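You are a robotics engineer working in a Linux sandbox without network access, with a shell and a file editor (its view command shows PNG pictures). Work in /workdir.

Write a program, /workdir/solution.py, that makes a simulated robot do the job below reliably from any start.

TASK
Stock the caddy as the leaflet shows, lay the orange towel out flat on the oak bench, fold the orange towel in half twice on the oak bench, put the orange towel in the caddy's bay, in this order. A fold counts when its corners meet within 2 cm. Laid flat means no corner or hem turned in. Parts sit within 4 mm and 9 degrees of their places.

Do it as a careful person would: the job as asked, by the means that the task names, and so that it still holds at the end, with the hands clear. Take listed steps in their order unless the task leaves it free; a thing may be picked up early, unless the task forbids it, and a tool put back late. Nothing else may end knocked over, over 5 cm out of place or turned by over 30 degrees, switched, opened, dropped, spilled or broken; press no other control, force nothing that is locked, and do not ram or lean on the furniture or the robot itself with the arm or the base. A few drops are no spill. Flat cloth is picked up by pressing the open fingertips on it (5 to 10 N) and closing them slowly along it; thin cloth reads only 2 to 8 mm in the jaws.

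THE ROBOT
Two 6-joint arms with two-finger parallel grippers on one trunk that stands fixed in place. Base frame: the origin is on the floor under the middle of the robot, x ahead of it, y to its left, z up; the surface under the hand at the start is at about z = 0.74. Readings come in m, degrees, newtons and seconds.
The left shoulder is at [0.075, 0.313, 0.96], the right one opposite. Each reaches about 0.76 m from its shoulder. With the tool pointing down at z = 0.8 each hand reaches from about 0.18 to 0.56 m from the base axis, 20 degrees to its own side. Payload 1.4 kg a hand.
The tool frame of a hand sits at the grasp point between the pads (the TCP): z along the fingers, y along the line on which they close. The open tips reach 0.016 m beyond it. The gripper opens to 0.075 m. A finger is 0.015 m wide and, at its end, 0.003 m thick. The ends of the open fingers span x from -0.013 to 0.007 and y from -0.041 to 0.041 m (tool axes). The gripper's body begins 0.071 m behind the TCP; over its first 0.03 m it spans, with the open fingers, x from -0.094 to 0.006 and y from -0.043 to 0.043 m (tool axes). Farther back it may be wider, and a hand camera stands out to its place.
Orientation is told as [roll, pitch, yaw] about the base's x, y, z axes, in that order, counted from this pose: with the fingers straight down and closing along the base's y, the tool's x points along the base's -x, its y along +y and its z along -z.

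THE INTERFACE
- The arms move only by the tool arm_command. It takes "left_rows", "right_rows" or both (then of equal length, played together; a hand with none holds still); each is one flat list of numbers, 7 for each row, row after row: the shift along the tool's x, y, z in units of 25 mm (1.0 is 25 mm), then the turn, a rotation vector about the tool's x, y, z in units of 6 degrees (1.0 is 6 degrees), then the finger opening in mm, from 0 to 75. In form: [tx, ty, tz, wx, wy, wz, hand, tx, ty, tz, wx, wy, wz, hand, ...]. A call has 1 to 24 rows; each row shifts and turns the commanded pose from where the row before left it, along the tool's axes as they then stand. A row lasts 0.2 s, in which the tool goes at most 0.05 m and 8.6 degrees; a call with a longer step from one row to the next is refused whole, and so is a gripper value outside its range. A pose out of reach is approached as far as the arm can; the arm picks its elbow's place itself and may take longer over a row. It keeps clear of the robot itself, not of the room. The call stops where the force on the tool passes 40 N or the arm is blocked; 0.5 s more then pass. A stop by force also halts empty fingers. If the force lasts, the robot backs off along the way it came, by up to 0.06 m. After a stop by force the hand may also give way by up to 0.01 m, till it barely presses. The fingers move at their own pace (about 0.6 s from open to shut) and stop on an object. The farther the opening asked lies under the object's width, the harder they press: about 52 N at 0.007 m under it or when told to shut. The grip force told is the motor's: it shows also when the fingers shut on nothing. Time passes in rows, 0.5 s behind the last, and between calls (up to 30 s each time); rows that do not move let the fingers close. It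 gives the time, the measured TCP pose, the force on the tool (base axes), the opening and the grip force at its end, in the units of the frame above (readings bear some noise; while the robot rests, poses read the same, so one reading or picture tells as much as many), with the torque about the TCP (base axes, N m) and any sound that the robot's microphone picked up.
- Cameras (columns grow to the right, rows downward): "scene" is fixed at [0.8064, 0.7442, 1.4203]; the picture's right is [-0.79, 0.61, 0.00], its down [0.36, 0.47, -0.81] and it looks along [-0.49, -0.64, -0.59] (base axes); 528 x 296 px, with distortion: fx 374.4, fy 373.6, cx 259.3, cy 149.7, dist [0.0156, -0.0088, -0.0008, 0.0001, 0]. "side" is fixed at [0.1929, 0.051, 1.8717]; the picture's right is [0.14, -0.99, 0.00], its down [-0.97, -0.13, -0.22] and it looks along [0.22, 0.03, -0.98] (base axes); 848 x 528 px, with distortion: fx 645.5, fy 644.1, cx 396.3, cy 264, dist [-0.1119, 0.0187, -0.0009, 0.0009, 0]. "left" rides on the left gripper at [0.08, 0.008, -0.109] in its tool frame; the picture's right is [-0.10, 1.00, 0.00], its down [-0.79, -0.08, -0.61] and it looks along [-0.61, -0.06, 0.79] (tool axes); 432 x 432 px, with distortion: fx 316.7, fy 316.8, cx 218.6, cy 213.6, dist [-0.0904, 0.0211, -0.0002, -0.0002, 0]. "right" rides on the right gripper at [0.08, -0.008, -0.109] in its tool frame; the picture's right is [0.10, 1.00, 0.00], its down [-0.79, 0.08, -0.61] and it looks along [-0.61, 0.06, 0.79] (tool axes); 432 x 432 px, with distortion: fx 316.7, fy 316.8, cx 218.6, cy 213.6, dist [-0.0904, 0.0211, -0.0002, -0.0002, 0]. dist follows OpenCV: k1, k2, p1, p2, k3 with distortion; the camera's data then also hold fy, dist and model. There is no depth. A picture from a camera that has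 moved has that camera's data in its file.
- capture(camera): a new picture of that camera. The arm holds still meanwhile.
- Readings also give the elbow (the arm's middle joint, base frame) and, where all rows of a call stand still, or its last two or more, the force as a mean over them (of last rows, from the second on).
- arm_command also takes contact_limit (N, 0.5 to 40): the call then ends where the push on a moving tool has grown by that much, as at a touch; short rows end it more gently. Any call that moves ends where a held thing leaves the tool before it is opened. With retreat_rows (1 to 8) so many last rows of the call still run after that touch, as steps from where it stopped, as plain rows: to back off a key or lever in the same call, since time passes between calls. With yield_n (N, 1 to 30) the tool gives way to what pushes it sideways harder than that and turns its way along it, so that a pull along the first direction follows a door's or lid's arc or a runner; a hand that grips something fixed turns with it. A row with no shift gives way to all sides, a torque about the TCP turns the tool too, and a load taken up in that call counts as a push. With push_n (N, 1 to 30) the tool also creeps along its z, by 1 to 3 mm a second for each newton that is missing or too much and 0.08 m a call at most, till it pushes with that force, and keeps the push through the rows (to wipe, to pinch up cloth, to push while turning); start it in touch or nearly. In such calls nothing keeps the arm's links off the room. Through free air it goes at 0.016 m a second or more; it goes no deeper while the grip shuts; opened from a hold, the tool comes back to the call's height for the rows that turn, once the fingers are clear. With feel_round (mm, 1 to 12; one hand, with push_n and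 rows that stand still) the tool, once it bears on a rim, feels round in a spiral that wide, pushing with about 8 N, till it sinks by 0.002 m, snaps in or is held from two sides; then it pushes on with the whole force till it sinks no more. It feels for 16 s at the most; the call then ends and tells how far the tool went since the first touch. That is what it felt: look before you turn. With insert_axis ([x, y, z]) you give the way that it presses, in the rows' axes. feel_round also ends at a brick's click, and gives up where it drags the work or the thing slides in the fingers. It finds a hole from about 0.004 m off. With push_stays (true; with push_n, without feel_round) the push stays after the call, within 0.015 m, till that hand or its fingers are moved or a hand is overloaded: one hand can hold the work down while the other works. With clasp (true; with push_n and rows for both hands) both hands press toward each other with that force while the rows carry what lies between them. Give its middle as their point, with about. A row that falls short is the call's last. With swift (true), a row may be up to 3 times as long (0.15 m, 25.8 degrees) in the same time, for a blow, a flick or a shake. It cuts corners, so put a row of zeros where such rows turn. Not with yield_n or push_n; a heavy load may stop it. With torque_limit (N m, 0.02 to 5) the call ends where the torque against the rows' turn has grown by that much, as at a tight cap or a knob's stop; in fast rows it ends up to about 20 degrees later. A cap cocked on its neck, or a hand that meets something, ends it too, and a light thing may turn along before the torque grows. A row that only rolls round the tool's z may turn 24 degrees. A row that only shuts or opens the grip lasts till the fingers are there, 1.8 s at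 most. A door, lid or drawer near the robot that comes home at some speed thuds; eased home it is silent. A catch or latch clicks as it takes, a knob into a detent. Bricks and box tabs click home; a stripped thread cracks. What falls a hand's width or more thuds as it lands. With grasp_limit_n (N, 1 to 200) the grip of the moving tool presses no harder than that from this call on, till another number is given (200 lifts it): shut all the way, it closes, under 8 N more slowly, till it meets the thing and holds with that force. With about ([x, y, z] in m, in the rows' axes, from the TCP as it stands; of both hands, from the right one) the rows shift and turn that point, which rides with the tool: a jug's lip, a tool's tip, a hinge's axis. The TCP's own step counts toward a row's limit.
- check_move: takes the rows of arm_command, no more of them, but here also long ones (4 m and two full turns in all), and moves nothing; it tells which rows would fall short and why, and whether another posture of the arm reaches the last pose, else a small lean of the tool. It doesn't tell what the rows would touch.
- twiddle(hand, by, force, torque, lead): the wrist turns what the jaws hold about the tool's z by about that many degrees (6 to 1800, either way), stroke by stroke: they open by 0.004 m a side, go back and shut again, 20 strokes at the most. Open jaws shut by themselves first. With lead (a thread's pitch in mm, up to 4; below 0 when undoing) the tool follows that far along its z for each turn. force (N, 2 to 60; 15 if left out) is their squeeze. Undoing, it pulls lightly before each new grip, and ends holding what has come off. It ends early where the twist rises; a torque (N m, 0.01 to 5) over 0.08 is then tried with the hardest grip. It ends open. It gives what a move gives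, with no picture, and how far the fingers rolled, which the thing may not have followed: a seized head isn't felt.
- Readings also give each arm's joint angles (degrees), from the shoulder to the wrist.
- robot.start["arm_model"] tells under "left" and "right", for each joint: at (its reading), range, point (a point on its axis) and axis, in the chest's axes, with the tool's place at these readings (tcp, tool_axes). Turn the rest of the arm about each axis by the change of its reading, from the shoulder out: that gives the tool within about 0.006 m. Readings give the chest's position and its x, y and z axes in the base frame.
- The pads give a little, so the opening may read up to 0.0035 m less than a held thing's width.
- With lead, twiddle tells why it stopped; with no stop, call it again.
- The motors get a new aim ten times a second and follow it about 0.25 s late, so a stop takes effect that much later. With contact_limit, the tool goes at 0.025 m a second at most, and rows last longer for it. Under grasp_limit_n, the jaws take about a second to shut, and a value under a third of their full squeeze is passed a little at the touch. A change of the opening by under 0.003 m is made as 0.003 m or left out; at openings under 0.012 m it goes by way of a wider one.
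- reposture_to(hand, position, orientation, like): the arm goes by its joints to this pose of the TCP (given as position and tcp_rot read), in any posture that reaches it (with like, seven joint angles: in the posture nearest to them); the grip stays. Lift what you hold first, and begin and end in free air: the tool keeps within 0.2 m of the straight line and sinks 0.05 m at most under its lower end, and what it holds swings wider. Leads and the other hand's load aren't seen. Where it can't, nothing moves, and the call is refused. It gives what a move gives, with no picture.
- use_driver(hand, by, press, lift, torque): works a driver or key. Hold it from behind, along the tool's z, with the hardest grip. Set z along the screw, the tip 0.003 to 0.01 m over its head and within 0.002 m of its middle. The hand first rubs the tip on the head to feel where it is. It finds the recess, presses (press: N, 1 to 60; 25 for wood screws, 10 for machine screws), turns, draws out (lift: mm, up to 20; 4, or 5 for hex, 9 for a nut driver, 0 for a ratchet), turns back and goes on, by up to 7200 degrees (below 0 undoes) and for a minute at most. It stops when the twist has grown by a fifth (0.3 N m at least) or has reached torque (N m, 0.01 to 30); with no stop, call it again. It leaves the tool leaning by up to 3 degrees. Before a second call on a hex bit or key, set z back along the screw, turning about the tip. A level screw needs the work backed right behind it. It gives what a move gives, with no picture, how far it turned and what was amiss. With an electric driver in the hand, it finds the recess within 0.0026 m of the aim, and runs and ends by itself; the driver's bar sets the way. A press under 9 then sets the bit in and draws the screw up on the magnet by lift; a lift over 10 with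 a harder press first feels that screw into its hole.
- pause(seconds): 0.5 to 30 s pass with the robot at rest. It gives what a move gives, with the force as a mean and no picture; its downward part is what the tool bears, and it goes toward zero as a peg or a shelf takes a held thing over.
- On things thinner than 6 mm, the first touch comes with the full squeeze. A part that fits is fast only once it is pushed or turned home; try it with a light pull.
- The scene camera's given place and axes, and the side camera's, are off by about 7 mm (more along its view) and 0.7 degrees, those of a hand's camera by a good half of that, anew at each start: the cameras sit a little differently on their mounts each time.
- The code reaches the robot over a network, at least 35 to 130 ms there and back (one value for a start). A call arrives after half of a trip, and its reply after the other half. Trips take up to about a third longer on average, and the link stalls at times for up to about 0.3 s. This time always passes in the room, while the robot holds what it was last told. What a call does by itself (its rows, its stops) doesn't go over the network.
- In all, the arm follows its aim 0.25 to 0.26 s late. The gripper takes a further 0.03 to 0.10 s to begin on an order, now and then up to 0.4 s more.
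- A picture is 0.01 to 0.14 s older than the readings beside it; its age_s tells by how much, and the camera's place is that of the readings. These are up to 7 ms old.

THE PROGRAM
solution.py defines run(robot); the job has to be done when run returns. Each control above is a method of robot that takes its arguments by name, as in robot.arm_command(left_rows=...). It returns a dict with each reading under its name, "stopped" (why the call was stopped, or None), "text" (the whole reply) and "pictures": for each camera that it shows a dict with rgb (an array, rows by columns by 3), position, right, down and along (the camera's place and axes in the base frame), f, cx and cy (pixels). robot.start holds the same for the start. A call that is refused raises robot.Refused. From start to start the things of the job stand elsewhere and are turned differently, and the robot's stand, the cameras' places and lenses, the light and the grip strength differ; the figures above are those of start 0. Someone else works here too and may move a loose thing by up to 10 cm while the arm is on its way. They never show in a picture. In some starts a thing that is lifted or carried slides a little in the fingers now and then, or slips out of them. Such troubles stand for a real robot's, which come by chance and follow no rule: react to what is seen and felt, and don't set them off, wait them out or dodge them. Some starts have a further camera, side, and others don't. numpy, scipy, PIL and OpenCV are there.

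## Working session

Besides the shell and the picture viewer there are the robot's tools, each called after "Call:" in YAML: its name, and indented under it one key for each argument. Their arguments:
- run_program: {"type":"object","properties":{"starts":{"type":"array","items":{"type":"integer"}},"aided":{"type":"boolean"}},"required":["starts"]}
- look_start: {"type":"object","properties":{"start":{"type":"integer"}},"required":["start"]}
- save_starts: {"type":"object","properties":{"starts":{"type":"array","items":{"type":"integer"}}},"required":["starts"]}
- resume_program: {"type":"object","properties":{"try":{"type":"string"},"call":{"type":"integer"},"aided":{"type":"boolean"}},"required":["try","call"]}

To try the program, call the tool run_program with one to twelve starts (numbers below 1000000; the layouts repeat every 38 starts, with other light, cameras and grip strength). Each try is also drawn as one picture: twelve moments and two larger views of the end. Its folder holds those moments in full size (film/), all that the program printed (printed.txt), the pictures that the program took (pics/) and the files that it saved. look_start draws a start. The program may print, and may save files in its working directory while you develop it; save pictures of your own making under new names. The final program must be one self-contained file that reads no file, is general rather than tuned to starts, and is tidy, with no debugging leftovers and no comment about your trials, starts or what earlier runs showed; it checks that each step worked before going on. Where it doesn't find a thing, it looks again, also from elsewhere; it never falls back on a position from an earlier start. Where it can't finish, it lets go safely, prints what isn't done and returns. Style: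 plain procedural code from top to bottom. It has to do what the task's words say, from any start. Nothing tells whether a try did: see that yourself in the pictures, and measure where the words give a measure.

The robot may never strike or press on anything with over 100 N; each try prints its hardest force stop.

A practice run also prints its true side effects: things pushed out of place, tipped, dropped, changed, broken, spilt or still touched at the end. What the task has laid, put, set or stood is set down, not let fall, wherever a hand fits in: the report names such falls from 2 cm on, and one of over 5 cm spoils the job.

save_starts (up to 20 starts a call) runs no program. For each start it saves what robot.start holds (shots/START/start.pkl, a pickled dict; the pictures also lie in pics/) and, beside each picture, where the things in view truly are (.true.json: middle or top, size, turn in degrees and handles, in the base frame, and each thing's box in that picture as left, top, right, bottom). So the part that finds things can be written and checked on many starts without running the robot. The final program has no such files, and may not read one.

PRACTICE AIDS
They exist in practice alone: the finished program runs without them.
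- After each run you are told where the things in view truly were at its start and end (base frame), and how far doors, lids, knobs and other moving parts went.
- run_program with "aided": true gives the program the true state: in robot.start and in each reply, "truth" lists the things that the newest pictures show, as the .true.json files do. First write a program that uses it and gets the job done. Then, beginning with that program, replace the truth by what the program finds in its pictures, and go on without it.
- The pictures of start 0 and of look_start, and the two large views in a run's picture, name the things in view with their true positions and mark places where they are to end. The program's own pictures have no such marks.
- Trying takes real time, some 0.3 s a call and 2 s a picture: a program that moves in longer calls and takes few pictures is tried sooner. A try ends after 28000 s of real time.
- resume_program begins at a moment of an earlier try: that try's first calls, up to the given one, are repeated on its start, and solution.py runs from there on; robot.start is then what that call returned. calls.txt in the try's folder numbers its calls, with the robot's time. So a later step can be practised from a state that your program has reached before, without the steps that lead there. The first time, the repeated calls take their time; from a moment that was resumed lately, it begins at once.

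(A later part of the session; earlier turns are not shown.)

```bash
cd /workdir && cat src/kin.py src/cam.py src/move.py
```

```text
import functools
import math
import numpy as np
import cv2
from scipy.spatial.transform import Rotation
from scipy import ndimage

# ---------------------------------------------------------------- geometry of the robot

BENCH_Z = 0.74
UP = np.array([0.0, 0.0, 1.0])
TOOL_DOWN = np.diag([-1.0, 1.0, -1.0])
ARM_BASE = {"left": np.array([0.06, 0.3, 0.96]), "right": np.array([0.06, -0.3, 0.96])}
OTHER = {"left": "right", "right": "left"}
SHOULDER_OUT, UPPER_ARM, FOREARM, FOREARM_BEND = 0.02, 0.264, 0.2523, 13.76
WRIST_LINK, WRIST_TO_TCP = 0.0736, np.array([0.044, 0.0, 0.1667])
JOINT_LOW = np.array([-140.0, -80.0, 37.0, -82.0, 10.0, -110.0])
JOINT_HIGH = np.array([140.0, 110.0, 165.0, 82.0, 170.0, 110.0])


def unit(v):
    v = np.asarray(v, float)
    return v / (np.linalg.norm(v) + 1e-12)


def cross(a, b):
    return np.array([a[1] * b[2] - a[2] * b[1], a[2] * b[0] - a[0] * b[2], a[0] * b[1] - a[1] * b[0]])


def rot(vector):
    return cv2.Rodrigues(np.asarray(vector, float))[0]


def rotvec(matrix):
    return Rotation.from_matrix(matrix).as_rotvec()


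def wrap(degrees):
    return (degrees + 180.0) % 360.0 - 180.0


def heading(degrees):
    return np.array([math.cos(math.radians(degrees)), math.sin(math.radians(degrees)), 0.0])


def bearing(v):
    return math.degrees(math.atan2(v[1], v[0]))


def tool_axes(yaw, tilt=0.0, lean=0.0):
    """Fingers down, swung forward by tilt and to the left by lean, the whole turned by yaw."""
    return rot([0, 0, math.radians(yaw)]) @ rot([0, -math.radians(tilt), 0]) @ rot([math.radians(lean), 0, 0]) @ TOOL_DOWN


def joints_for(hand, p, R):
    """Joint angles (degrees) that put the TCP at p, R; the elbow is straight where the arm is too short."""
    wrist = p - R @ WRIST_TO_TCP - ARM_BASE[hand]
    swing = bearing(wrist)
    out, side = heading(swing), heading(swing + 90)
    z = R[:, 2]
    pitch = math.degrees(math.atan2(z @ out, z[2])) % 360.0
    link = math.sin(math.radians(pitch)) * out + math.cos(math.radians(pitch)) * UP
    hinge = cross(link, side)
    roll = math.degrees(math.atan2(R[:, 1] @ hinge, -R[:, 0] @ hinge))
    end = wrist - WRIST_LINK * link - SHOULDER_OUT * out
    d = math.hypot(end @ out, end[2])
    bend = math.acos(min(1.0, max(-1.0, (d * d - UPPER_ARM ** 2 - FOREARM ** 2) / (2 * UPPER_ARM * FOREARM))))
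    shoulder = math.degrees(math.atan2(end @ out, end[2])
                            - math.atan2(FOREARM * math.sin(bend), UPPER_ARM + FOREARM * math.cos(bend)))
    elbow = math.degrees(bend) + FOREARM_BEND
    return np.array([swing, shoulder, elbow, wrap(pitch - shoulder - elbow),
                     90.0 + math.degrees(math.asin(np.clip(z @ side, -1, 1))), roll])


def joint_margin(q):
    """Degrees that the tightest joint has left; below zero the pose is out of reach."""
    return float(min((q - JOINT_LOW).min(), (JOINT_HIGH - q).min()))


def pose_for(hand, q):
    """TCP position and axes at these joint angles."""
    out, side = heading(q[0]), heading(q[0] + 90)

    def direction(angle):
        return math.sin(math.radians(angle)) * out + math.cos(math.radians(angle)) * UP

    link = direction(q[1] + q[2] + q[3])
    wrist = (ARM_BASE[hand] + SHOULDER_OUT * out + UPPER_ARM * direction(q[1])
             + FOREARM * direction(q[1] + q[2] - FOREARM_BEND) + WRIST_LINK * link)
    hinge = cross(link, side)
    z = math.cos(math.radians(q[4] - 90)) * link + math.sin(math.radians(q[4] - 90)) * side
    across = cross(hinge, z)
    c, s = math.cos(math.radians(q[5])), math.sin(math.radians(q[5]))
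    x, y = -c * hinge + s * across, s * hinge + c * across
    R = np.column_stack([x, y, z])
    return wrist + R @ WRIST_TO_TCP, R


# ---------------------------------------------------------------- cameras
# A view is a dict: rgb, K, dist, and the camera's place t and axes R (columns right, down, along).

def view_of(picture):
    R = np.column_stack([picture["right"], picture["down"], picture["along"]])
    K = np.array([[picture["f"], 0, picture["cx"]], [0, picture.get("fy", picture["f"]), picture["cy"]], [0, 0, 1.0]])
    return {"rgb": np.ascontiguousarray(picture["rgb"]), "K": K, "dist": np.array(picture.get("dist", np.zeros(5)), float),
            "t": np.array(picture["position"], float), "R": rot(rotvec(R))}


def project(view, points):
    """Pixels of points; points behind the camera or far outside its field give -10000."""
    c = (np.asarray(points, float) - view["t"]) @ view["R"]
    depth = np.maximum(c[..., 2], 1e-6)
    x, y = c[..., 0] / depth, c[..., 1] / depth
    r2 = np.minimum(x * x + y * y, 100.0)
    k1, k2, p1, p2, k3 = view["dist"]
    gain = 1 + r2 * (k1 + r2 * (k2 + r2 * k3))
    K = view["K"]
    u = K[0, 0] * (x * gain + 2 * p1 * x * y + p2 * (r2 + 2 * x * x)) + K[0, 2]
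    v = K[1, 1] * (y * gain + p1 * (r2 + 2 * y * y) + 2 * p2 * x * y) + K[1, 2]
    return np.where(((c[..., 2] > 0.01) & (r2 < 2.0))[..., None], np.stack([u, v], -1), -10000.0)


def rays(view, pixels):
    flat = cv2.undistortPoints(np.asarray(pixels, np.float64).reshape(-1, 1, 2), view["K"], view["dist"]).reshape(-1, 2)
    d = np.column_stack([flat, np.ones(len(flat))]) @ view["R"].T
    return d / np.linalg.norm(d, axis=1, keepdims=True)


def on_level(view, pixels, z):
    """Where the pixels' rays meet the level z."""
    d = rays(view, pixels)
    return view["t"] + d * ((z - view["t"][2]) / np.minimum(d[:, 2], -1e-3))[:, None]


def sample(image, pixels):
    pixels = np.asarray(pixels, np.float32)
    flat = pixels.reshape(-1, pixels.shape[-2], 2) if pixels.ndim > 2 else pixels.reshape(-1, 1, 2)
    values = cv2.remap(image, flat[..., 0], flat[..., 1], cv2.INTER_LINEAR, borderMode=cv2.BORDER_CONSTANT, borderValue=0)
    return values.reshape(pixels.shape[:-1] + image.shape[2:])


# ---------------------------------------------------------------- moving
# Rows are steps from the commanded pose, which is kept in state["aim"]. Friction holds each joint back by its
# lag, so the aim leads by that much along the way the joint last turned.

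LAG = np.array([0.3, 0.8, 0.55, 0.4, 0.35, 0.35])
BACKLASH = np.array([0.1, 0, 0, 0, 0, 0])
STILL = [0.0] * 6


def read_pose(hand):
    reply = state["reply"]
    return np.array(reply[hand + "_position"]), Rotation.from_euler("xyz", reply[hand + "_tcp_rot"], degrees=True).as_matrix() @ TOOL_DOWN


def joints_now(hand):
    return joints_for(hand, *read_pose(hand)) + state["loose"][hand]


def tool_now(hand):
    return true_pose(hand, joints_now(hand))


def width_now(hand):
    return state["reply"][hand + "_grip_width"]


def play(rows, **options):
    """Plays rows, a list for each hand; tells why they were stopped, if they were."""
    for first in range(0, len(next(iter(rows.values()))), 24):
        flat = {hand + "_rows": [float(x) for row in part[first:first + 24] for x in row] for hand, part in rows.items()}
        before = {hand: joints_now(hand) for hand in rows}
        state["reply"] = state["robot"].arm_command(**flat, **options)
        for hand in rows:
            state["loose"][hand] = np.clip(before[hand] - joints_for(hand, *read_pose(hand)), -BACKLASH, BACKLASH)
        if state["reply"]["stopped"]:
            for hand in rows:
                state["aim"][hand] = read_pose(hand)
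            return state["reply"]["stopped"]
    return None


def command(paths, touching=False, **options):
    """Leads each hand through its list of joint readings; the lists are equally long."""
    aims, runs = {}, {}
    for hand, path in paths.items():
        last, way, runs[hand] = joints_now(hand), state["way"][hand], np.zeros(6)
        aims[hand] = [state["aim"][hand]]
        for q in path:
            moving = np.abs(q - last) > 0.06
            turned = np.where(moving, np.sign(q - last), way)
            runs[hand] = np.where(turned == way, runs[hand], 0) + np.abs(q - last) * moving
            way, last = turned, np.where(moving, q, last)
            aims[hand].append(pose_for(hand, q + LAG * way))
        state["way"][hand], state["aim"][hand] = way, aims[hand][-1]
    rows = {hand: [] for hand in paths}
    for k in range(len(path)):
        steps = {hand: (a[k + 1][0] - a[k][0], rotvec(a[k][1].T @ a[k + 1][1])) for hand, a in aims.items()}
        count = max(int(max(np.linalg.norm(shift) / 0.048, np.linalg.norm(turn) / 0.145)) + 1 for shift, turn in steps.values())
        for hand, (shift, turn) in steps.items():
            for part in range(count):
                axes = aims[hand][k][1] @ rot(turn * part / count)
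                rows[hand].append([*(shift @ axes / count / 0.025), *(np.degrees(turn) / count / 6), state["grip"][hand]])
    for hand in paths:
        rows[hand].append(STILL + [state["grip"][hand]])
    stopped = play(rows, **options)
    for hand, path in paths.items():
        if not stopped and not touching:
            state["loose"][hand] = np.where(runs[hand] > 0.6, -BACKLASH * state["way"][hand], state["loose"][hand])
            q, aimed = joints_now(hand), joints_for(hand, *state["aim"][hand])
            missed = np.linalg.norm(pose_for(hand, q)[0] - pose_for(hand, path[-1])[0]) > 0.02
            state["aim"][hand] = pose_for(hand, np.where((runs[hand] > 0.4) | missed, q + LAG * state["way"][hand], aimed))
        log('move', hand[0], len(rows[hand]), 't' * touching, np.round(tool_now(hand)[0], 4), np.round((tool_now(hand)[0] - true_pose(hand, path[-1])[0]) * 1000, 1), round(width_now(hand) * 1000, 1), stopped or '', extra())  #dev
    return stopped


def set_grip(hands, opening, **options):
    for hand in hands:
        state["grip"][hand] = opening * 1000.0
    return play({hand: [STILL + [opening * 1000.0]] for hand in hands}, **options)


def nudge(hand, down, aside=(0, 0, 0)):
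    """Lowers the aim by a small step and shifts it with the least turn of the joints. Gives how far the tool went."""
    before, start, (p, R) = joints_now(hand), tool_now(hand)[0], state["aim"][hand]
    point = state["held"][hand]["at"] if state["held"][hand] else np.zeros(3)
    places = np.array([place + axes @ point for place, axes in (pose_for(hand, before + 0.1 * e) for e in np.eye(7, 6, -1))])
    turns = np.linalg.pinv((places[1:] - places[0]).T / 0.1) @ aside
    aim = state["aim"][hand] = pose_for(hand, joints_for(hand, p - down * UP, R) + turns)
    play({hand: [[*((aim[0] - p) @ R / 0.025), *(np.degrees(rotvec(R.T @ aim[1])) / 6), state["grip"][hand]], STILL + [state["grip"][hand]]]})
    turned = joints_now(hand) - before
    state["way"][hand] = np.where(np.abs(turned) > 0.08, np.sign(turned), state["way"][hand])
    log('nudge', hand[0], np.round((np.array(aside) - down * UP) * 1000, 1), np.round((tool_now(hand)[0] - start) * 1000, 1), np.round(state['reply'][hand + '_contact_force'], 1), state['reply']['stopped'] or '')  #dev
    return tool_now(hand)[0] - start


def poses_between(a, b, count):
    turn = rotvec(a[1].T @ b[1])
    return [(a[0] + (b[0] - a[0]) * k / count, a[1] @ rot(turn * k / count)) for k in range(1, count + 1)]


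def steps_between(a, b, step):
    return int(max(np.linalg.norm(b[0] - a[0]) / step, np.linalg.norm(rotvec(a[1].T @ b[1])) / 0.12)) + 1


def straight(hand, a, b, step):
    return [read_joints(hand, *pose) for pose in poses_between(a, b, steps_between(a, b, step))]


def by_joints(hand, a, b, step):
    count = int(max(np.abs(b - a).max() / 6.5, np.linalg.norm(pose_for(hand, a)[0] - pose_for(hand, b)[0]) / step)) + 1
    return [a + (b - a) * k / count for k in range(1, count + 1)]


def slide(hand, goal, step=0.02, **options):
    """Moves the tool in a straight line."""
    return command({hand: straight(hand, tool_now(hand), goal, step)}, **options)


def settle(hand, place, within):
    """Corrects the tool's place till it is within so much of the one wanted."""
    for _ in range(6):
        off = place - tool_now(hand)[0]
        if np.linalg.norm(off * [1, 1, 0.6]) < within:
            break
        nudge(hand, 0.0, np.clip(off, -0.004, 0.004))


def look(hand):
    picture = state["robot"].capture(camera=hand)
    view = hand_view(hand, picture["pictures"][hand], width_now(hand))
    view["joints"] = view["joints"] + state["loose"][hand]
    place_view(view)
    keep(view, picture)  #dev
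    return view


# ---------------------------------------------------------------- keeping clear

ENVELOPES = {"yellow": [(0.078, 0.012), (0.108, 0.0165)], "white": [(0.086, 0.016)], "red": [(0.074, 0.025), (0.086, 0.017), (0.128, 0.005)],
             "blue": [(0.09, 0.018), (0.128, 0.0105)], "pink": [(0.108, 0.011)], "purple": [(0.055, 0.0135), (0.084, 0.0085)], "green": [(0.056, 0.026)]}
WALL_Y = -0.6


@functools.lru_cache(None)
def gripper_balls(millimetres):
    """The gripper as balls in tool axes, rows of place and radius: first the two blades, then the rest."""
    half, blades = millimetres / 2000.0, []
    for back in np.linspace(0, 0.058, 7):
        low, high = max(-0.09, -0.009 - 1.45 * back), 0.007 - 0.09 * back
        for s in np.linspace(-1, 1, 2 + int((high - low) / 0.016)):
            thick = 0.003 + back * (0.12 + 0.26 * (1 - s * s))
            blades += [[(low + high + s * (high - low)) / 2, side * y, 0.016 - back, 0.0] for side in (-1, 1) for y in (half, half + thick)]
    outer = max(0.046, half + 0.024)
    rest = [[x, y, z, 0.004] for x in (-0.09, -0.067, -0.044, -0.021, 0.002) for y in np.linspace(-outer, outer, 9) for z in (-0.066, -0.097)]
    rest += [[x, y, -0.048, 0.004] for x in (-0.07, -0.044, -0.018) for y in (-outer, -half - 0.014, half + 0.014, outer)]
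    rest += [[-0.044, 0, z, 0.042] for z in (-0.125, -0.16, -0.19)] + [[x, 0, -0.128, 0.009] for x in (0.0, 0.015, 0.03, 0.045, 0.06)]
    return np.array(blades), np.array(rest + [[0.088, 0, -0.118, 0.03]])


def supply_balls(thing):
    angle = np.linspace(0, 2 * math.pi, 8, endpoint=False)
    heights = np.linspace(0, HEIGHTS[thing["name"]], 6)
    radii = [next(r for top, r in ENVELOPES[thing["name"]] if top >= h - 1e-6) for h in heights]
    own = np.array([[r * math.cos(a), r * math.sin(a), h] for h, r in zip(heights, radii) for a in angle])
    return np.column_stack([thing["at"] + own @ thing["axes"].T, np.zeros(len(own))])


def outside(a, b):
    """Distance from a body, given the distances beyond two of its faces that meet squarely."""
    return np.hypot(np.maximum(a, 0), np.maximum(b, 0)) + np.minimum(np.maximum(a, b), 0)


def gap_to_supply(thing, points):
    own = (points - thing["at"]) @ thing["axes"]
    out = np.hypot(own[:, 0], own[:, 1])
    return np.min([outside(out - r, np.maximum(own[:, 2] - top, -own[:, 2])) for top, r in ENVELOPES[thing["name"]]], axis=0)


def gap_to_box(thing, half, top, points):
    own = np.abs((points - thing["at"]) @ thing["axes"])
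    return outside(outside(own[:, 0] - half[0], own[:, 1] - half[1]), points[:, 2] - top)


def gaps(points, without=()):
    """Distance of each point from all that stands about, but for what is named in without."""
    found = [points[:, 1] - WALL_Y, outside(points[:, 0] - 0.14, points[:, 2] - 0.93)]
    if "bench" not in without:
        found.append(points[:, 2] - BENCH_Z)
    for name, thing in state["things"].items():
        if name in without:
            continue
        if name in PROFILES:
            found.append(gap_to_supply(thing, points))
        elif name == "leaflet":
            x, y, z = ((points - thing["at"]) @ thing["axes"]).T
            face = np.max([z * math.cos(LEAFLET_SLOPE) - x * math.sin(LEAFLET_SLOPE), z - LEAFLET_TOP, x - 0.22], axis=0)
            found.append(outside(face, np.abs(y) - LEAFLET_HALF) - 0.006)
        else:
            half, top = {"caddy": (CADDY_HALF, CADDY_TOP), "tray": (TRAY_HALF, TRAY_TOP)}.get(name) or (thing["half"], thing["top"])
            found.append(gap_to_box(thing, half, top, points))
    return np.min(found, axis=0)


def clearance(hand, pose, opening, held=None, without=(), q=None):
    """The least distance of the hand, its forearm and what it holds from anything else."""
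    p, R = pose
    balls = np.vstack(gripper_balls(round(opening * 1000)) + ((supply_balls(held),) if held else ()))
    q = joints_for(hand, p, R) if q is None else q
    out = heading(q[0])
    upper, link = (math.sin(a) * out + math.cos(a) * UP for a in np.radians([q[1], q[1] + q[2] + q[3]]))
    elbow, wrist = ARM_BASE[hand] + SHOULDER_OUT * out + UPPER_ARM * upper, p - R @ WRIST_TO_TCP - WRIST_LINK * link
    points = np.vstack([p + balls[:, :3] @ R.T, wrist + np.linspace(0, 0.8, 5)[:, None] * (elbow - wrist)])
    camera = points[len(balls) - (len(supply_balls(held)) if held else 0) - 1]
    own_arm = np.linalg.norm((camera - ARM_BASE[hand])[:2]) - 0.085
    return min(float((gaps(points, without) - np.append(balls[:, 3], [0.045] * 5)).min()), own_arm)


def within_reach(hand, pose):
    return min(joint_margin(read_joints(hand, *pose)), joints_for(hand, *pose)[2] - JOINT_LOW[2] + 6)


def raised(hand, pose, z):
    """The pose at height z or above, drawn toward the arm as far as its reach needs."""
    p = np.array([pose[0][0], pose[0][1], max(z, pose[0][2])])
    for _ in range(12):
        if z <= pose[0][2] or within_reach(hand, (p, pose[1])) > 0:
            break
        p = p + 0.015 * unit((ARM_BASE[hand] - p) * [1, 1, 0])
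    return p, pose[1]


def travel(hand, goal, without=()):
    """Takes the hand to the goal by the lowest way that keeps clear of everything."""
    start, held = tool_now(hand), state["held"][hand]
    opening, step = max(width_now(hand), state["grip"][hand] / 1000.0), 0.028 if held else 0.04
    ends = [(pose[0], clearance(hand, pose, opening, held, without)) for pose in (start, goal)]
    best = None
    for lift in np.arange(0, 0.25, 0.03):
        z = min(start[0][2], goal[0][2]) + lift
        up, over = raised(hand, start, z), raised(hand, goal, z)
        first, second = read_joints(hand, *up), read_joints(hand, *over)
        path = straight(hand, start, up, 0.02) + [first] if z > start[0][2] + 0.005 else []
        path += by_joints(hand, first, second, step)
        path += [second] + straight(hand, over, goal, 0.02) if z > goal[0][2] + 0.005 else [read_joints(hand, *goal)]
        spare = 1.0
        for q in by_halves(path):
            pose = true_pose(hand, q)
            need = min([0.025] + [gap + 0.25 * np.linalg.norm(pose[0] - p) for p, gap in ends]) - 0.003
            spare = min(spare, clearance(hand, pose, opening, held, without, q) - need, (joint_margin(q) + 3) / 500)
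        if best is None or spare > best[0]:
            best = spare, path
        if spare >= 0:
            break
    log('travel', hand[0], round(lift, 2), round(best[0], 3), np.round([e[1] for e in ends], 3))  #dev
    return command({hand: best[1]})


def by_halves(path):
    return path + [(a + b) / 2 for a, b in zip(path, path[1:])]


def park(hand):
    side = np.sign(ARM_BASE[hand][1])
    if side * tool_now(hand)[0][1] < 0.36 or tool_now(hand)[0][2] < 0.93:
        travel(hand, (np.array([0.29, side * 0.39, 0.97]), tool_axes(side * 15, 0)))


def lookout(hand, target, turn, tilt, distance):
    """A clear pose from which the hand's camera sees the target, near the wanted turn from the arm's way, tilt and distance."""
    place, _ = mount_of(hand)
    yaw, best = bearing(target - ARM_BASE[hand]), None
    options = [(abs(more) + 0.7 * abs(lean) + 200 * farther + 40 * (1 - part), more, lean, farther, part) for more in (0, 10, 20, 30, 40)
               for lean in (0, -12, 12) for farther in (0, 0.04, 0.09, 0.15) for part in (1.0, 0.5)]
    for _, more, lean, farther, part in sorted(options):
        R = tool_axes(yaw + part * turn, tilt + more, lean)
        pose = target - R @ (place + (distance + farther) * unit([-0.38, -0.04 * np.sign(place[1]), 0.92])), R
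        if within_reach(hand, pose) > 2 and clearance(hand, pose, state["grip"][hand] / 1000.0, state["held"][hand]) > state["berth"]:
            best = pose
            break
    return best


def look_at(hand, target, turn=0, tilt=0, distance=0.28):
    pose = lookout(hand, np.asarray(target, float), turn, tilt, distance)
    if pose is None:
        return None
    travel(hand, pose)
    return look(hand)
```

```bash
cd /workdir && cat src/survey.py src/dev.py exp.py
```

```text
# ---------------------------------------------------------------- finding things

STEPS = [("yellow", "white", "red", "blue"), ("pink", "purple", "green")]
SUPPLIES = STEPS[0] + STEPS[1]
# Places (x, y to the hand's own side, z, yaw to that side, tilt) from which the two hands look over the bench.
OUTLOOKS = [(0.27, 0.34, 0.98, 5, 0), (0.43, 0.33, 0.98, 0, 10), (0.42, 0.16, 0.97, -15, 10), (0.27, 0.17, 0.99, -25, -5)]
MORE_OUTLOOKS = [(0.25, 0.42, 0.98, 30, 0), (0.4, 0.44, 0.98, 15, 15), (0.33, 0.25, 0.98, -60, -10), (0.33, 0.3, 0.98, 60, -10)]


def hole_of(name, caddy=None):
    caddy = caddy or state["things"]["caddy"]
    return caddy["at"] + caddy["axes"] @ [RINGS[name][0], RINGS[name][1], 0]


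def level_at(point):
    """The height of what a thing stands on there."""
    for name, half, level in (("tray", TRAY_HALF, TRAY_FLOOR), ("caddy", CADDY_HALF, CADDY_FLOOR)):
        thing = state["things"].get(name)
        if thing and (np.abs((point - thing["at"]) @ thing["axes"])[:2] < half).all():
            return level
    return BENCH_Z if "tray" in state["things"] else TRAY_FLOOR


def is_ring(view, thing):
    """Whether what looks like this supply is only its ring on the caddy."""
    if "caddy" not in state["things"]:
        return False
    spots = on_level(view, project(view, thing["at"] + UP * np.array([[0.02], [0.04], [0.06]])), CADDY_TOP)
    return np.linalg.norm(spots - hole_of(thing["name"]), axis=1).min() < 0.035


def spot(view, name, slack=0.3, anywhere=True):
    """The caddy or a standing supply as this view shows it: where it was known to be, else anywhere."""
    others = [thing for thing in state["things"].values() if thing["name"] in PROFILES]
    known, seen = state["things"].get(name), None
    if known and name == "caddy":
        seen = fit_thing(view, known, freedom(0.01, 0.003 * slack, slack, 3), others, (9, 6, 3, 2.5, 2))
        seen = seen if seen and seen["match"] > 0.55 and len(seen["edges"][0]) >= 40 else None
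    elif known:
        seen = fit_thing(view, known, freedom(0.01, 0.002 * slack, slack, 0), others)
        seen = seen if seen and seen["match"] > 0.5 and seen["whole"] > 0.2 and fill_of(view, seen) > 0.25 else None
    if seen or not anywhere:
        return seen
    if name == "caddy":
        return find_caddy(view, others, slack)
    seen = find_standing(view, name, level_at(known["at"]) if known else TRAY_FLOOR, others, slack)
    if seen and abs(level_at(seen["at"]) - seen["at"][2]) > 0.0015 and slack < 1:
        seen = find_standing(view, name, level_at(seen["at"]), others, slack)
    return seen if seen and not is_ring(view, seen) and abs(seen["at"][1]) < 0.6 else None


def upright(seen):
    """The thing as it must truly stand: level, on what is under it."""
    name = seen["name"]
    return {"name": name, "at": np.array([*seen["at"][:2], CADDY_TOP if name == "caddy" else level_at(seen["at"])]),
            "axes": rot(UP * math.radians(bearing(seen["axes"][:, 0]))) if name == "caddy" else np.eye(3)}


def record(view, seen, within=0.005):
    """Keeps a sighting for the calibration. A thing seen away from its known place has been moved."""
    known = state["things"].get(seen["name"])
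    if known is None or np.linalg.norm((known["at"] - seen["at"])[:2]) > within or abs(wrap(bearing(known["axes"][:, 0]) - bearing(seen["axes"][:, 0]))) > 300 * within:
        known = state["things"][seen["name"]] = upright(seen)
    state["sightings"].append({"view": {key: view[key] for key in ("hand", "joints", "K")} if "light" not in view else view["light"], "thing": known, "edges": seen["edges"]})
    view["light"] = state["sightings"][-1]["view"]
    place_stocked()


def place_stocked():
    for name in state["stocked"]:
        state["things"][name] = {"name": name, "at": hole_of(name) - (CADDY_TOP - CADDY_FLOOR) * UP, "axes": np.eye(3), "sunk to": CADDY_TOP}


def update(view):
    """Notes where things stand that this view shows away from their known places."""
    for name in ("caddy",) + SUPPLIES:
        known = state["things"].get(name)
        if name in state["stocked"] or any(held and held["name"] == name for held in state["held"].values()):
            continue
        seen = spot(view, name)
        if seen and seen["match"] > 0.62 and seen["whole"] > 0.3 and (known is None or np.linalg.norm((seen["at"] - known["at"])[:2]) > 0.012):
            log('UPDATE', name, truth_of(seen), known and np.round(known['at'], 3))  #dev
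            record(view, seen)


def look_over(outlooks):
    """Both hands look from these places, together."""
    pictures = []
    for x, y, z, yaw, tilt in outlooks:
        goals = {hand: read_joints(hand, np.array([x, side * y, z]), tool_axes(side * yaw, tilt)) for hand, side in (("left", 1), ("right", -1))}
        count = max(len(by_joints(hand, joints_now(hand), goal, 0.04)) for hand, goal in goals.items())
        command({hand: list(np.linspace(joints_now(hand), goal, count + 1)[1:]) for hand, goal in goals.items()})
        pictures += [look(hand) for hand in goals]
    return pictures


def first_sightings(views):
    """Finds each thing where most of the views agree that it is, before the arms are calibrated."""
    state["sightings"] = []
    for name in ("caddy",) + SUPPLIES:
        state["things"].pop(name, None)
        found = [(view, seen) for view in views for seen in [spot(view, name, state["slack"])] if seen]
        groups = [[(view, seen) for view, seen in found if np.linalg.norm((seen["at"] - middle["at"])[:2]) < 0.015 * state["slack"]] for _, middle in found]
        for view, seen in max(groups, key=lambda group: sum(seen["whole"] for _, seen in group), default=[]):
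            record(view, seen, 1.0)
    calibrate()
    for view in views:
        place_view(view)


def survey():
    """Looks the bench over, finds everything and calibrates the arms. False if it finds no caddy or no supply."""
    views = look_over(OUTLOOKS)
    for hand in OTHER:
        state["gains"][hand] = oak_gains([view["rgb"] for view in views if view["hand"] == hand])
    for view in views:
        balance(view, state["gains"][view["hand"]])
    for outlook in [None] + MORE_OUTLOOKS:
        views += look_over([outlook]) if outlook else []
        for hand in OTHER:
            tips = find_fingertips([view for view in views if view["hand"] == hand])
            if tips is not None:
                state["tips"][hand] = tips
        calibrate()
        for view in views:
            place_view(view)
        first_sightings(views)
        if len(state["tips"]) == 2 and "caddy" in state["things"] and sum(name in state["things"] for name in SUPPLIES) >= 5:
            break
    if "caddy" not in state["things"] or not any(name in state["things"] for name in SUPPLIES):
        return False
    note_fixtures(views)
    state["slack"], state["berth"] = 1.5, 0.045
    park("right")
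    middle = np.median([state["things"][name]["at"] for name in SUPPLIES if name in state["things"]], axis=0) + 0.04 * UP
    views += [look_at("left", middle, *way) for way in ((-70, 0, 0.33), (0, 0, 0.3), (70, 0, 0.33), (0, 30, 0.36))]
    park("left")
    rings = np.mean([hole_of(name) for name in SUPPLIES], axis=0)
    views += [look_at("right", rings, *way) for way in ((-65, 0, 0.25), (0, 35, 0.27), (65, 0, 0.25), (0, 0, 0.24))]
    park("right")
    views = [view for view in views if view]
    for hand in OTHER:
        tips = find_fingertips([view for view in views if view["hand"] == hand])
        state["tips"][hand] = state["tips"][hand] if tips is None else tips
    first_sightings(views)
    note_fixtures(views)
    state["sightings"] = []
    for name in SUPPLIES:
        if name in state["things"]:
            state["things"][name] = upright(state["things"][name])
    for view in views:
        for name in ("caddy",) + SUPPLIES:
            seen = spot(view, name, 0.5, False)
            if seen:
                record(view, seen, 0.015)
    calibrate()
    for view in views:
        place_view(view)
    note_fixtures(views)
    state["berth"] = 0.025
    return True


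def note_fixtures(views):
    """Finds the leaflet, the tray, the bench's front edge and the heap of the towel."""
    supplies = [state["things"][name]["at"] for name in SUPPLIES if name in state["things"]]
    for name, thing in (("leaflet", find_leaflet(views)), ("tray", find_tray(views, np.median(supplies, axis=0)))):
        if thing:
            state["things"][name] = dict(thing, name=name)
    state["front"] = find_front_edge(views)
    note_heap(views)


def towel_mask(views):
    orange = ndimage.binary_opening(share_of(views, "orange", MAP_POINTS + 0.003 * UP)[0] > 0.4, iterations=2)
    labels, count = ndimage.label(ndimage.binary_closing(orange, iterations=2))
    return ndimage.binary_fill_holes(labels == 1 + np.argmax(np.bincount(labels.ravel())[1:])) if count else None


def note_heap(views):
    mask = towel_mask(views)
    if mask is not None:
        (x, y), size, turn = cv2.minAreaRect((MAP_POINTS[mask][:, :2] * 1000).astype(np.float32))
        state["things"]["towel"] = {"name": "towel", "at": np.array([x / 1000, y / 1000, BENCH_Z]), "axes": rot(UP * math.radians(turn)),
                                    "half": np.array(size) / 2000, "top": BENCH_Z + 0.055}


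def begin(robot):
    state.clear()
    state.update(robot=robot, reply=robot.start, things={}, sightings=[], tips={}, mount={}, slack=4.0, berth=0.06,
                 unknowns={hand: np.zeros(UNKNOWNS) for hand in OTHER}, gains={hand: np.ones(3) for hand in OTHER},
                 way={hand: np.zeros(6) for hand in OTHER}, loose={hand: np.zeros(6) for hand in OTHER}, touches={hand: [] for hand in OTHER},
                 stocked=[], grip={hand: 75.0 for hand in OTHER}, held={hand: None for hand in OTHER})
    state["aim"] = {hand: read_pose(hand) for hand in OTHER}
    for hand, (p, R) in state["aim"].items():
        camera = view_of(robot.start["pictures"][hand])
        state["mount"][hand] = (camera["t"] - p) @ R, R.T @ camera["R"]


import pickle, time, traceback
LOG = []
NM = dict(blue='blue screen spray', red='red air blower', white='white swab tube', yellow='yellow key brush', green='green gel tub', purple='purple lube bottle', pink='pink keycap puller', caddy='grey cleaning caddy', towel='orange towel', tray='beige supplies tray')
TRUTH = {}
np.set_printoptions(suppress=True, legacy='1.25', linewidth=300)
def log(*a):
    with open('log.txt', 'a') as f: print('%d' % state.get('reply', {}).get('time', 0), '#%d' % len(LOG), *a, file=f)
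def extra():
    return ' | '.join(l[:150] for l in state['reply']['text'].split('\n') if not l.startswith(('left_', 'right_', 'time', 'chest', 'left joint', 'right joint', 'stopped')) and l.strip() and 'truth' not in l[:20])
def keep(view, reply):
    for t in reply.get('truth') or []:
        o = TRUTH.get(t['name'])
        if o and 'centre' in t and 'centre' in o and np.linalg.norm(np.subtract(t['centre'], o['centre'])) > 0.008 and t['name'] != NM.get(state.get('busy')):
            log('MOVED', t['name'], o['centre'], t['centre'], t.get('tilt'))
        TRUTH[t['name']] = t
    LOG.append(dict({k: view[k] for k in ('K', 'dist', 't', 'R', 'hand', 'joints', 'opening', 'tool')}, png=cv2.imencode('.png', view['rgb'])[1], truth=reply.get('truth'),
                    held=state['held'][view['hand']], things={n: {k: v for k, v in t.items()} for n, t in state['things'].items()}, unknowns=dict(state['unknowns'])))
def truth_of(t):
    T = TRUTH.get(NM[t['name']])
    o = 'm%.2f n%d ' % (t['match'], len(t['edges'][0])) if 'match' in t else ''
    if not T: return o + str(np.round(t['at'], 3))
    c = t['at'] + (t['axes'][:, 2] * HEIGHTS[t['name']] / 2 if t['name'] in HEIGHTS else -0.014 * UP)
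    return o + 'err' + str(np.round((c - T['centre']) * 1000, 1)) + ' tilt %s' % T.get('tilt')
def true_miss(name):
    T, C = TRUTH.get(NM[name]), TRUTH.get(NM['caddy'])
    if not T or not C: return ''
    h = np.array(C['centre']) + rot(UP * np.radians(C['yaw'])) @ [RINGS[name][0], RINGS[name][1], 0.014 + HEIGHTS[name] / 2]
    return 'miss' + str(np.round((T['centre'] - h) * 1000, 1)) + ' tilt %s' % T.get('tilt')
def save():
    pickle.dump(dict(log=LOG, state={k: v for k, v in state.items() if k not in ('robot', 'reply')}), open('log.pkl', 'wb'))
job = run
def run(robot):
    t0 = time.time()
    try:
        job(robot)
    except Exception:
        log(traceback.format_exc()); print('CRASH')
    log('END real', round(time.time() - t0), 'cpu', round(time.process_time()))
    save()


def run(robot):
    begin(robot)
    log('survey', survey(), {n: truth_of(t) for n, t in state['things'].items() if n in PROFILES or n == 'caddy'}, state['front'])
    for name in SUPPLIES:
        state['busy'] = name
        log('STOCK', name, stock(name))
        if state['held']['left'] or state['held']['right']: break
```

```bash
cd /workdir && cat src/stock.py
```

```text
# ---------------------------------------------------------------- stocking the caddy

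# Heights above its foot at which each supply may be gripped, the best first.
GRIP_HEIGHTS = {"yellow": (0.058, 0.066), "white": (0.066, 0.076, 0.084), "red": (0.056, 0.064), "blue": (0.072, 0.082),
                "pink": (0.048, 0.056), "purple": (0.044, 0.054), "green": (0.044, 0.052, 0.058)}
GRIP_WIDTHS = {"yellow": 0.024, "white": 0.032, "red": 0.05, "blue": 0.036, "pink": 0.021, "purple": 0.027, "green": 0.052}
SOFT_GRIP = 10
TILTS = (-20, -10, 0, 10, 20, 30, 40, 50, 58)


def standing(name, foot):
    return {"name": name, "at": np.array(foot, float), "axes": np.eye(3)}


def in_tool(thing, pose):
    return dict(thing, at=(thing["at"] - pose[0]) @ pose[1], axes=pose[1].T @ thing["axes"])


def in_room(held, pose):
    return dict(held, at=pose[0] + pose[1] @ held["at"], axes=pose[1] @ held["axes"])


def open_for(name, spare):
    return min(0.075, 2 * max(r for _, r in ENVELOPES[name]) + spare)


def best_approach(hand, name, foot, tilt, height, spare):
    """The best way for the hand to come to, or leave, the supply standing at foot: merit, pose, and the way back."""
    best, opening = (-1e9, None, None), open_for(name, spare)
    for turn in sorted(range(-105, 106, 15), key=abs):
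        yaw = bearing(foot - ARM_BASE[hand]) + turn
        pose = foot + UP * height, tool_axes(yaw, tilt)
        reach = within_reach(hand, pose)
        if reach < 0 or 12 + 4 - 0.03 * abs(turn) < best[0]:
            continue
        gap = clearance(hand, pose, opening, None, (name,))
        for back in (unit(UP - pose[1][:, 2]), UP, -pose[1][:, 2]):
            if 1000 * min(gap, 0.012) + 4 - 0.03 * abs(turn) <= best[0]:
                break
            way_gap = min(clearance(hand, (pose[0] + d * back, pose[1]), opening, None, (name,)) for d in (0.025, 0.05, 0.08))
            way_reach = min(reach, within_reach(hand, (pose[0] + 0.08 * back, pose[1])), within_reach(hand, (pose[0] + 0.035 * UP, pose[1])))
            merit = 1000 * min(gap, way_gap, 0.012) + 0.5 * min(way_reach, 8) - 0.03 * abs(turn)
            if way_reach >= 0 and merit > best[0]:
                best = merit, pose, back
    return best


def plan_grip(hand, name, source, target):
    """The tilt and height of grip that suit both ends of a carry: merit, and the approaches at both ends."""
    best = -1e9, None, None
    for tilt in TILTS:
        for rank, height in enumerate(GRIP_HEIGHTS[name]):
            body = gripper_balls(round(1000 * GRIP_WIDTHS[name]))[1]
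            own_gap = (gap_to_supply(standing(name, np.zeros(3)), UP * height + body[:, :3] @ tool_axes(0, tilt).T) - body[:, 3]).min()
            eye = UP * height + tool_axes(0, tilt) @ state["mount"][hand][0]
            foot_out_of_sight = tilt - math.degrees(math.atan2(-eye[0] - GRIP_WIDTHS[name] / 2, eye[2] + 0.01)) + 10
            cost = 1.0 * rank + 0.04 * abs(tilt - 15) + 500 * max(0.0, 0.008 - own_gap) + 0.3 * max(0.0, foot_out_of_sight) * (hand == "right")
            if own_gap < 0.002 or 16 - cost < best[0]:
                continue
            there = best_approach(hand, name, target, tilt, height, 0.012)
            here = best_approach(hand, name, source, tilt, height, 0.02) if there[0] - cost > best[0] else there
            if min(here[0], there[0]) - cost > best[0]:
                best = min(here[0], there[0]) - cost, here[1:], there[1:]
                log_plan = (tilt, height, round(here[0], 1), round(there[0], 1), round(own_gap, 4))  #dev
    log('plan', hand, name, round(best[0], 1), log_plan if best[1] else None)  #dev
    return best


def handover_spots(name):
    """Free places on the bench that both hands reach, the best first."""
    points = MAP_POINTS[::5, ::5].reshape(-1, 3)
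    room = np.minimum(gaps(points + 0.005 * UP, ("bench", name)), 2 * (points[:, 0] - state["front"]))
    left, right = (np.linalg.norm((points - ARM_BASE[hand])[:, :2], axis=1) for hand in OTHER)
    merit = np.minimum(room, 0.09) - 0.6 * np.maximum(left - 0.45, 0) - 0.6 * np.maximum(right - 0.42, 0) - np.maximum(0.3 - right, 0) - np.maximum(0.3 - points[:, 0], 0)
    spots = []
    for k in np.argsort(-np.where(room > 0.035, merit, -9))[:200]:
        if room[k] > 0.035 and all(np.linalg.norm(points[k] - other) > 0.07 for other in spots):
            spots.append(points[k])
    return spots[:5]


def see_held(hand, view):
    """Measures how the supply sits in the fingers, where it may have slid down; False if it isn't seen there."""
    held, (p, R) = state["held"][hand], view["tool"]
    expected, best = in_room(held, view["tool"]), None
    log('carried', held["name"], truth_of(expected), 'tool', np.round(np.degrees(rotvec(expected['axes']))[:2]), round(width_now(hand) * 1000, 1))  #dev
    pivot = cross(R[:, 1], expected["at"] - p)
    ways = np.array([[*(0.0007 * R[:, 0]), 0, 0, 0], [*(0.0007 * R[:, 2]), 0, 0, 0], [*(0.0007 * R[:, 1]), 0, 0, 0],
                     [*(0.008 * pivot), *(0.008 * R[:, 1])], [0, 0, 0, *(0.008 * unit(cross(R[:, 1], expected["axes"][:, 2])))]])
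    others = list(state["things"].values())
    for drop in np.arange(0, 0.025, 0.004):
        seen = fit_thing(view, dict(expected, at=expected["at"] - drop * expected["axes"][:, 2]), np.vstack([ways, [*(-0.002 * (drop > 0) * UP), 0, 0, 0]]), others, (5, 3, 2.5))
        merit = seen["match"] - 0.15 * (drop > 0) if seen else 0.0
        if merit > (best[0] if best else 0.3):
            best = merit, seen
    log('held', hand, held["name"], None if best is None else (round(best[1]["match"], 2), np.round((best[1]["at"] - expected["at"]) * 1000, 1)), truth_of(best[1]) if best else '')  #dev
    if best and held["name"] != "red":
        state["held"][hand] = in_tool({key: best[1][key] for key in ("name", "at", "axes")}, view["tool"])
    return bool(best)


def holding(hand):
    return state["held"][hand] is not None and width_now(hand) > 0.4 * GRIP_WIDTHS[state["held"][hand]["name"]]


def look_closely(hand, name, R):
    """Looks at a supply from the side that the axes R come from. Gives it as seen, or forgets it."""
    known = state["things"][name]
    middle = known["at"] + 0.6 * HEIGHTS[name] * UP
    turn = wrap(bearing(R[:, 1]) - 90 - bearing(middle - ARM_BASE[hand]))
    for way in ((turn, min(20.0, math.degrees(math.asin(-R[2, 0]))), 0.24), (turn / 2, 5, 0.33), (-50 if turn > 0 else 50, 5, 0.3)):
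        view = look_at(hand, middle, *way)
        seen = view and spot(view, name)
        log('pick', name, truth_of(seen) if seen else None)  #dev
        if seen:
            record(view, seen, 0.012)
            update(view)
            return seen
    del state["things"][name]
    return None


def pick(hand, name, approach):
    """Takes the supply up; False if it wasn't where it had been, or wasn't caught."""
    (p, R), back = approach
    was = state["things"][name]["at"]
    state["grip"][hand] = 1000 * open_for(name, 0.02)
    seen = look_closely(hand, name, R)
    if not seen or np.linalg.norm((seen["at"] - was)[:2]) > 0.012:
        return False
    goal = seen["at"] + p - was, R
    if clearance(hand, goal, open_for(name, 0.02), None, (name,)) < 0:
        return False
    travel(hand, (goal[0] + 0.08 * back, R))
    view = look(hand)
    again = spot(view, name)
    if again and np.linalg.norm((again["at"] - seen["at"])[:2]) > 0.012:
        record(view, again)
        return False
    log('again', name, truth_of(again) if again else None)  #dev
    if again and again["whole"] > 0.6 * seen["whole"]:
        seen, goal = again, (again["at"] + p - was, R)
    slide(hand, goal, 0.016)
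    settle(hand, goal[0], 0.0025)
    pose = tool_now(hand)
    set_grip([hand], 0.0, grasp_limit_n=SOFT_GRIP if name == "red" else 200)
    held = in_tool(standing(name, seen["at"]), pose)
    held["at"][1] = 0.0
    state["held"][hand] = held
    log('gripped', name, width_now(hand))  #dev
    del state["things"][name]
    if holding(hand):
        slide(hand, (tool_now(hand)[0] + 0.03 * UP, R), 0.01)
        if holding(hand):
            see_held(hand, look(hand))
            return True
    state["held"][hand], state["things"][name] = None, standing(name, seen["at"])
    set_grip([hand], open_for(name, 0.02))
    slide(hand, (goal[0] + 0.08 * back, R))
    return False


def carrying_pose(hand, foot, R):
    """The pose near the axes R at which the held supply stands upright with its foot there."""
    held = state["held"][hand]
    axis = R @ held["axes"][:, 2]
    R = rot(unit(cross(axis, UP)) * math.acos(min(1.0, axis[2]))) @ R
    return foot - R @ held["at"], R


def foot_now(hand):
    return in_room(state["held"][hand], tool_now(hand))["at"]


def let_go(hand, back):
    """Opens the fingers round the supply and draws the hand back."""
    thing = in_room(state["held"][hand], tool_now(hand))
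    set_grip([hand], min(0.075, width_now(hand) + 0.006))
    set_grip([hand], open_for(thing["name"], 0.012))
    state["held"][hand] = None
    state["things"][thing["name"]] = upright(thing)
    p, R = tool_now(hand)
    command({hand: straight(hand, (p, R), (p + 0.02 * back, R), 0.007) + straight(hand, (p + 0.02 * back, R), (p + 0.08 * back, R), 0.02)})


def lower(hand, level):
    """Lowers the held supply in small steps till it rests, near that level; False if it meets nothing."""
    owed = 0.0
    while holding(hand) and foot_now(hand)[2] > level - 0.012:
        step = 0.0025 if foot_now(hand)[2] < level + 0.01 else 0.004
        owed = max(0.0, 0.9 * owed + step + nudge(hand, step)[2])
        if owed > (0.0035 if foot_now(hand)[2] < level + 0.009 else 0.009):
            if abs(foot_now(hand)[2] - level) < 0.009:
                state["touches"][hand].append((joints_now(hand), state["held"][hand]["at"], level))
            return holding(hand)
    return False


def set_down(hand, foot, approach):
    """Stands the held supply on the bench."""
    (_, R), back = approach
    name = state["held"][hand]["name"]
    travel(hand, carrying_pose(hand, foot + 0.03 * UP, R))
    if not holding(hand):
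        return False
    see_held(hand, look(hand))
    slide(hand, carrying_pose(hand, foot + 0.011 * UP, R), 0.005)
    lower(hand, foot[2])
    if not holding(hand):
        return False
    log('down', name, np.round((foot_now(hand) - foot) * 1000, 1))  #dev
    let_go(hand, back)
    calibrate(2)
    view = look(hand)
    seen = spot(view, name)
    log('stood', name, truth_of(seen) if seen else None)  #dev
    if seen:
        record(view, seen, 0.0)
    else:
        del state["things"][name]
    return bool(seen)


def steer_in(hand, hole):
    """Steers the held supply's foot down into the hole in small steps; False if it comes to rest on the rim."""
    owed = 0.0
    for count in range(24):
        off = hole - foot_now(hand)
        if off[2] > 0.006 or owed > 0.006 or not holding(hand):
            break
        aside = np.clip(off * [1, 1, 0], -0.003, 0.003) * (off[2] < 0.001 and owed < 0.003)
        step = 0.0005 if -0.0055 < off[2] < -0.002 and np.linalg.norm(aside) > 0.0009 and count < 12 else 0.0028
        went = nudge(hand, step, aside)
        owed = max(0.0, 0.9 * owed + step + went[2]) * (off[2] > -0.006)
    log('in', np.round((foot_now(hand) - hole) * 1000, 1), count)  #dev
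    return holding(hand) and foot_now(hand)[2] < hole[2] - 0.005


def sight_hole(hand, on_rim):
    """Looks at the held supply and its ring; gives where the ring is, or None. A supply that rests on the rim has a known height."""
    view, name = look(hand), state["held"][hand]["name"]
    see_held(hand, view)
    carried = state["things"][name] = in_room(state["held"][hand], view["tool"])
    caddy = spot(view, "caddy")
    del state["things"][name]
    log('hover', name, truth_of(caddy) if caddy else None)  #dev
    if not caddy:
        return None
    record(view, caddy, 0.008)
    hole = hole_of(name, caddy)
    rise = hole[2] - carried["at"][2]
    if on_rim and abs(rise) < 0.005:
        sight = carried["at"] - view["t"]
        state["held"][hand] = in_tool(dict(carried, at=carried["at"] + sight * rise / min(sight[2], -0.1)), view["tool"])
        log('rim', name, round(rise * 1000, 1), np.round((foot_now(hand) - hole) * 1000, 1), true_miss(name))  #dev
    return hole


def insert(hand, approach):
    """Stands the held supply in its ring."""
    (_, R), back = approach
    name = state["held"][hand]["name"]
    planned = hole_of(name)
    travel(hand, carrying_pose(hand, planned + 0.024 * UP, R))
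    hole = sight_hole(hand, False) if holding(hand) else None
    if hole is None and holding(hand):
        view = look_at(hand, planned, 0, 15, 0.33)
        caddy = view and spot(view, "caddy")
        if not caddy:
            return False
        record(view, caddy, 0.008)
        hole = hole_of(name)
        if np.linalg.norm(hole - planned) < 0.012:
            travel(hand, carrying_pose(hand, hole + 0.024 * UP, R))
    if not holding(hand) or np.linalg.norm(hole - planned) > 0.012:
        return False
    for aside in ((0, 0), (0, 0), (0.0015, 0), (-0.0015, 0), (0, 0.002), (0, -0.002), (0.003, 0), (-0.003, 0)):
        aim = hole + aside[0] * heading(bearing(R[:, 1]) - 90) + aside[1] * heading(bearing(R[:, 1]))
        slide(hand, carrying_pose(hand, aim + 0.012 * UP, R), 0.004)
        if steer_in(hand, aim) or not holding(hand):
            break
        seen = sight_hole(hand, True)
        hole = hole if seen is None else seen
        slide(hand, carrying_pose(hand, hole + 0.022 * UP, R), 0.008)
    else:
        return False
    lower(hand, CADDY_FLOOR)
    log('floor', name, np.round((foot_now(hand) - hole) * 1000, 1))  #dev
    if not holding(hand):
        return False
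    let_go(hand, back)
    state["stocked"].append(name)
    calibrate(2)
    place_stocked()
    look(hand)  #dev
    log('left in', name, true_miss(name))  #dev
    return True


def look_for(name):
    """Looks for a standing supply over the bench."""
    for hand in OTHER:
        park(OTHER[hand])
        side = np.sign(ARM_BASE[hand][1])
        for x, y, z, yaw, tilt in OUTLOOKS:
            travel(hand, (np.array([x, side * y, z]), tool_axes(side * yaw, tilt)))
            view = look(hand)
            seen = spot(view, name, 0.5)
            if seen:
                log('found', name, truth_of(seen))  #dev
                record(view, seen)
                return True
    return False


def stock(name):
    for attempt in range(6):
        for hand in OTHER:
            if state["held"][hand]:
                log('LOST' if not holding(hand) else 'STUCK', name, hand, state['reply']['text'][:300])  #dev
                if holding(hand):
                    return False
                state["held"][hand] = None
                set_grip([hand], 0.075)
        if name not in state["things"] and not look_for(name):
            return False
        at, hole = state["things"][name]["at"], hole_of(name) - 0.022 * UP
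        merit, here, there = plan_grip("right", name, at, hole) if np.linalg.norm((at - ARM_BASE["right"])[:2]) < 0.53 else (0, None, None)
        if merit > 4:
            park("left")
            if pick("right", name, here) and insert("right", there):
                return True
            continue
        park("right")
        for place in handover_spots(name):
            merit, here, there = plan_grip("left", name, at, place)
            if merit > 4 and plan_grip("right", name, place, hole)[0] > 4:
                break
        else:
            return False
        if pick("left", name, here):
            set_down("left", place, there)
    return False
```

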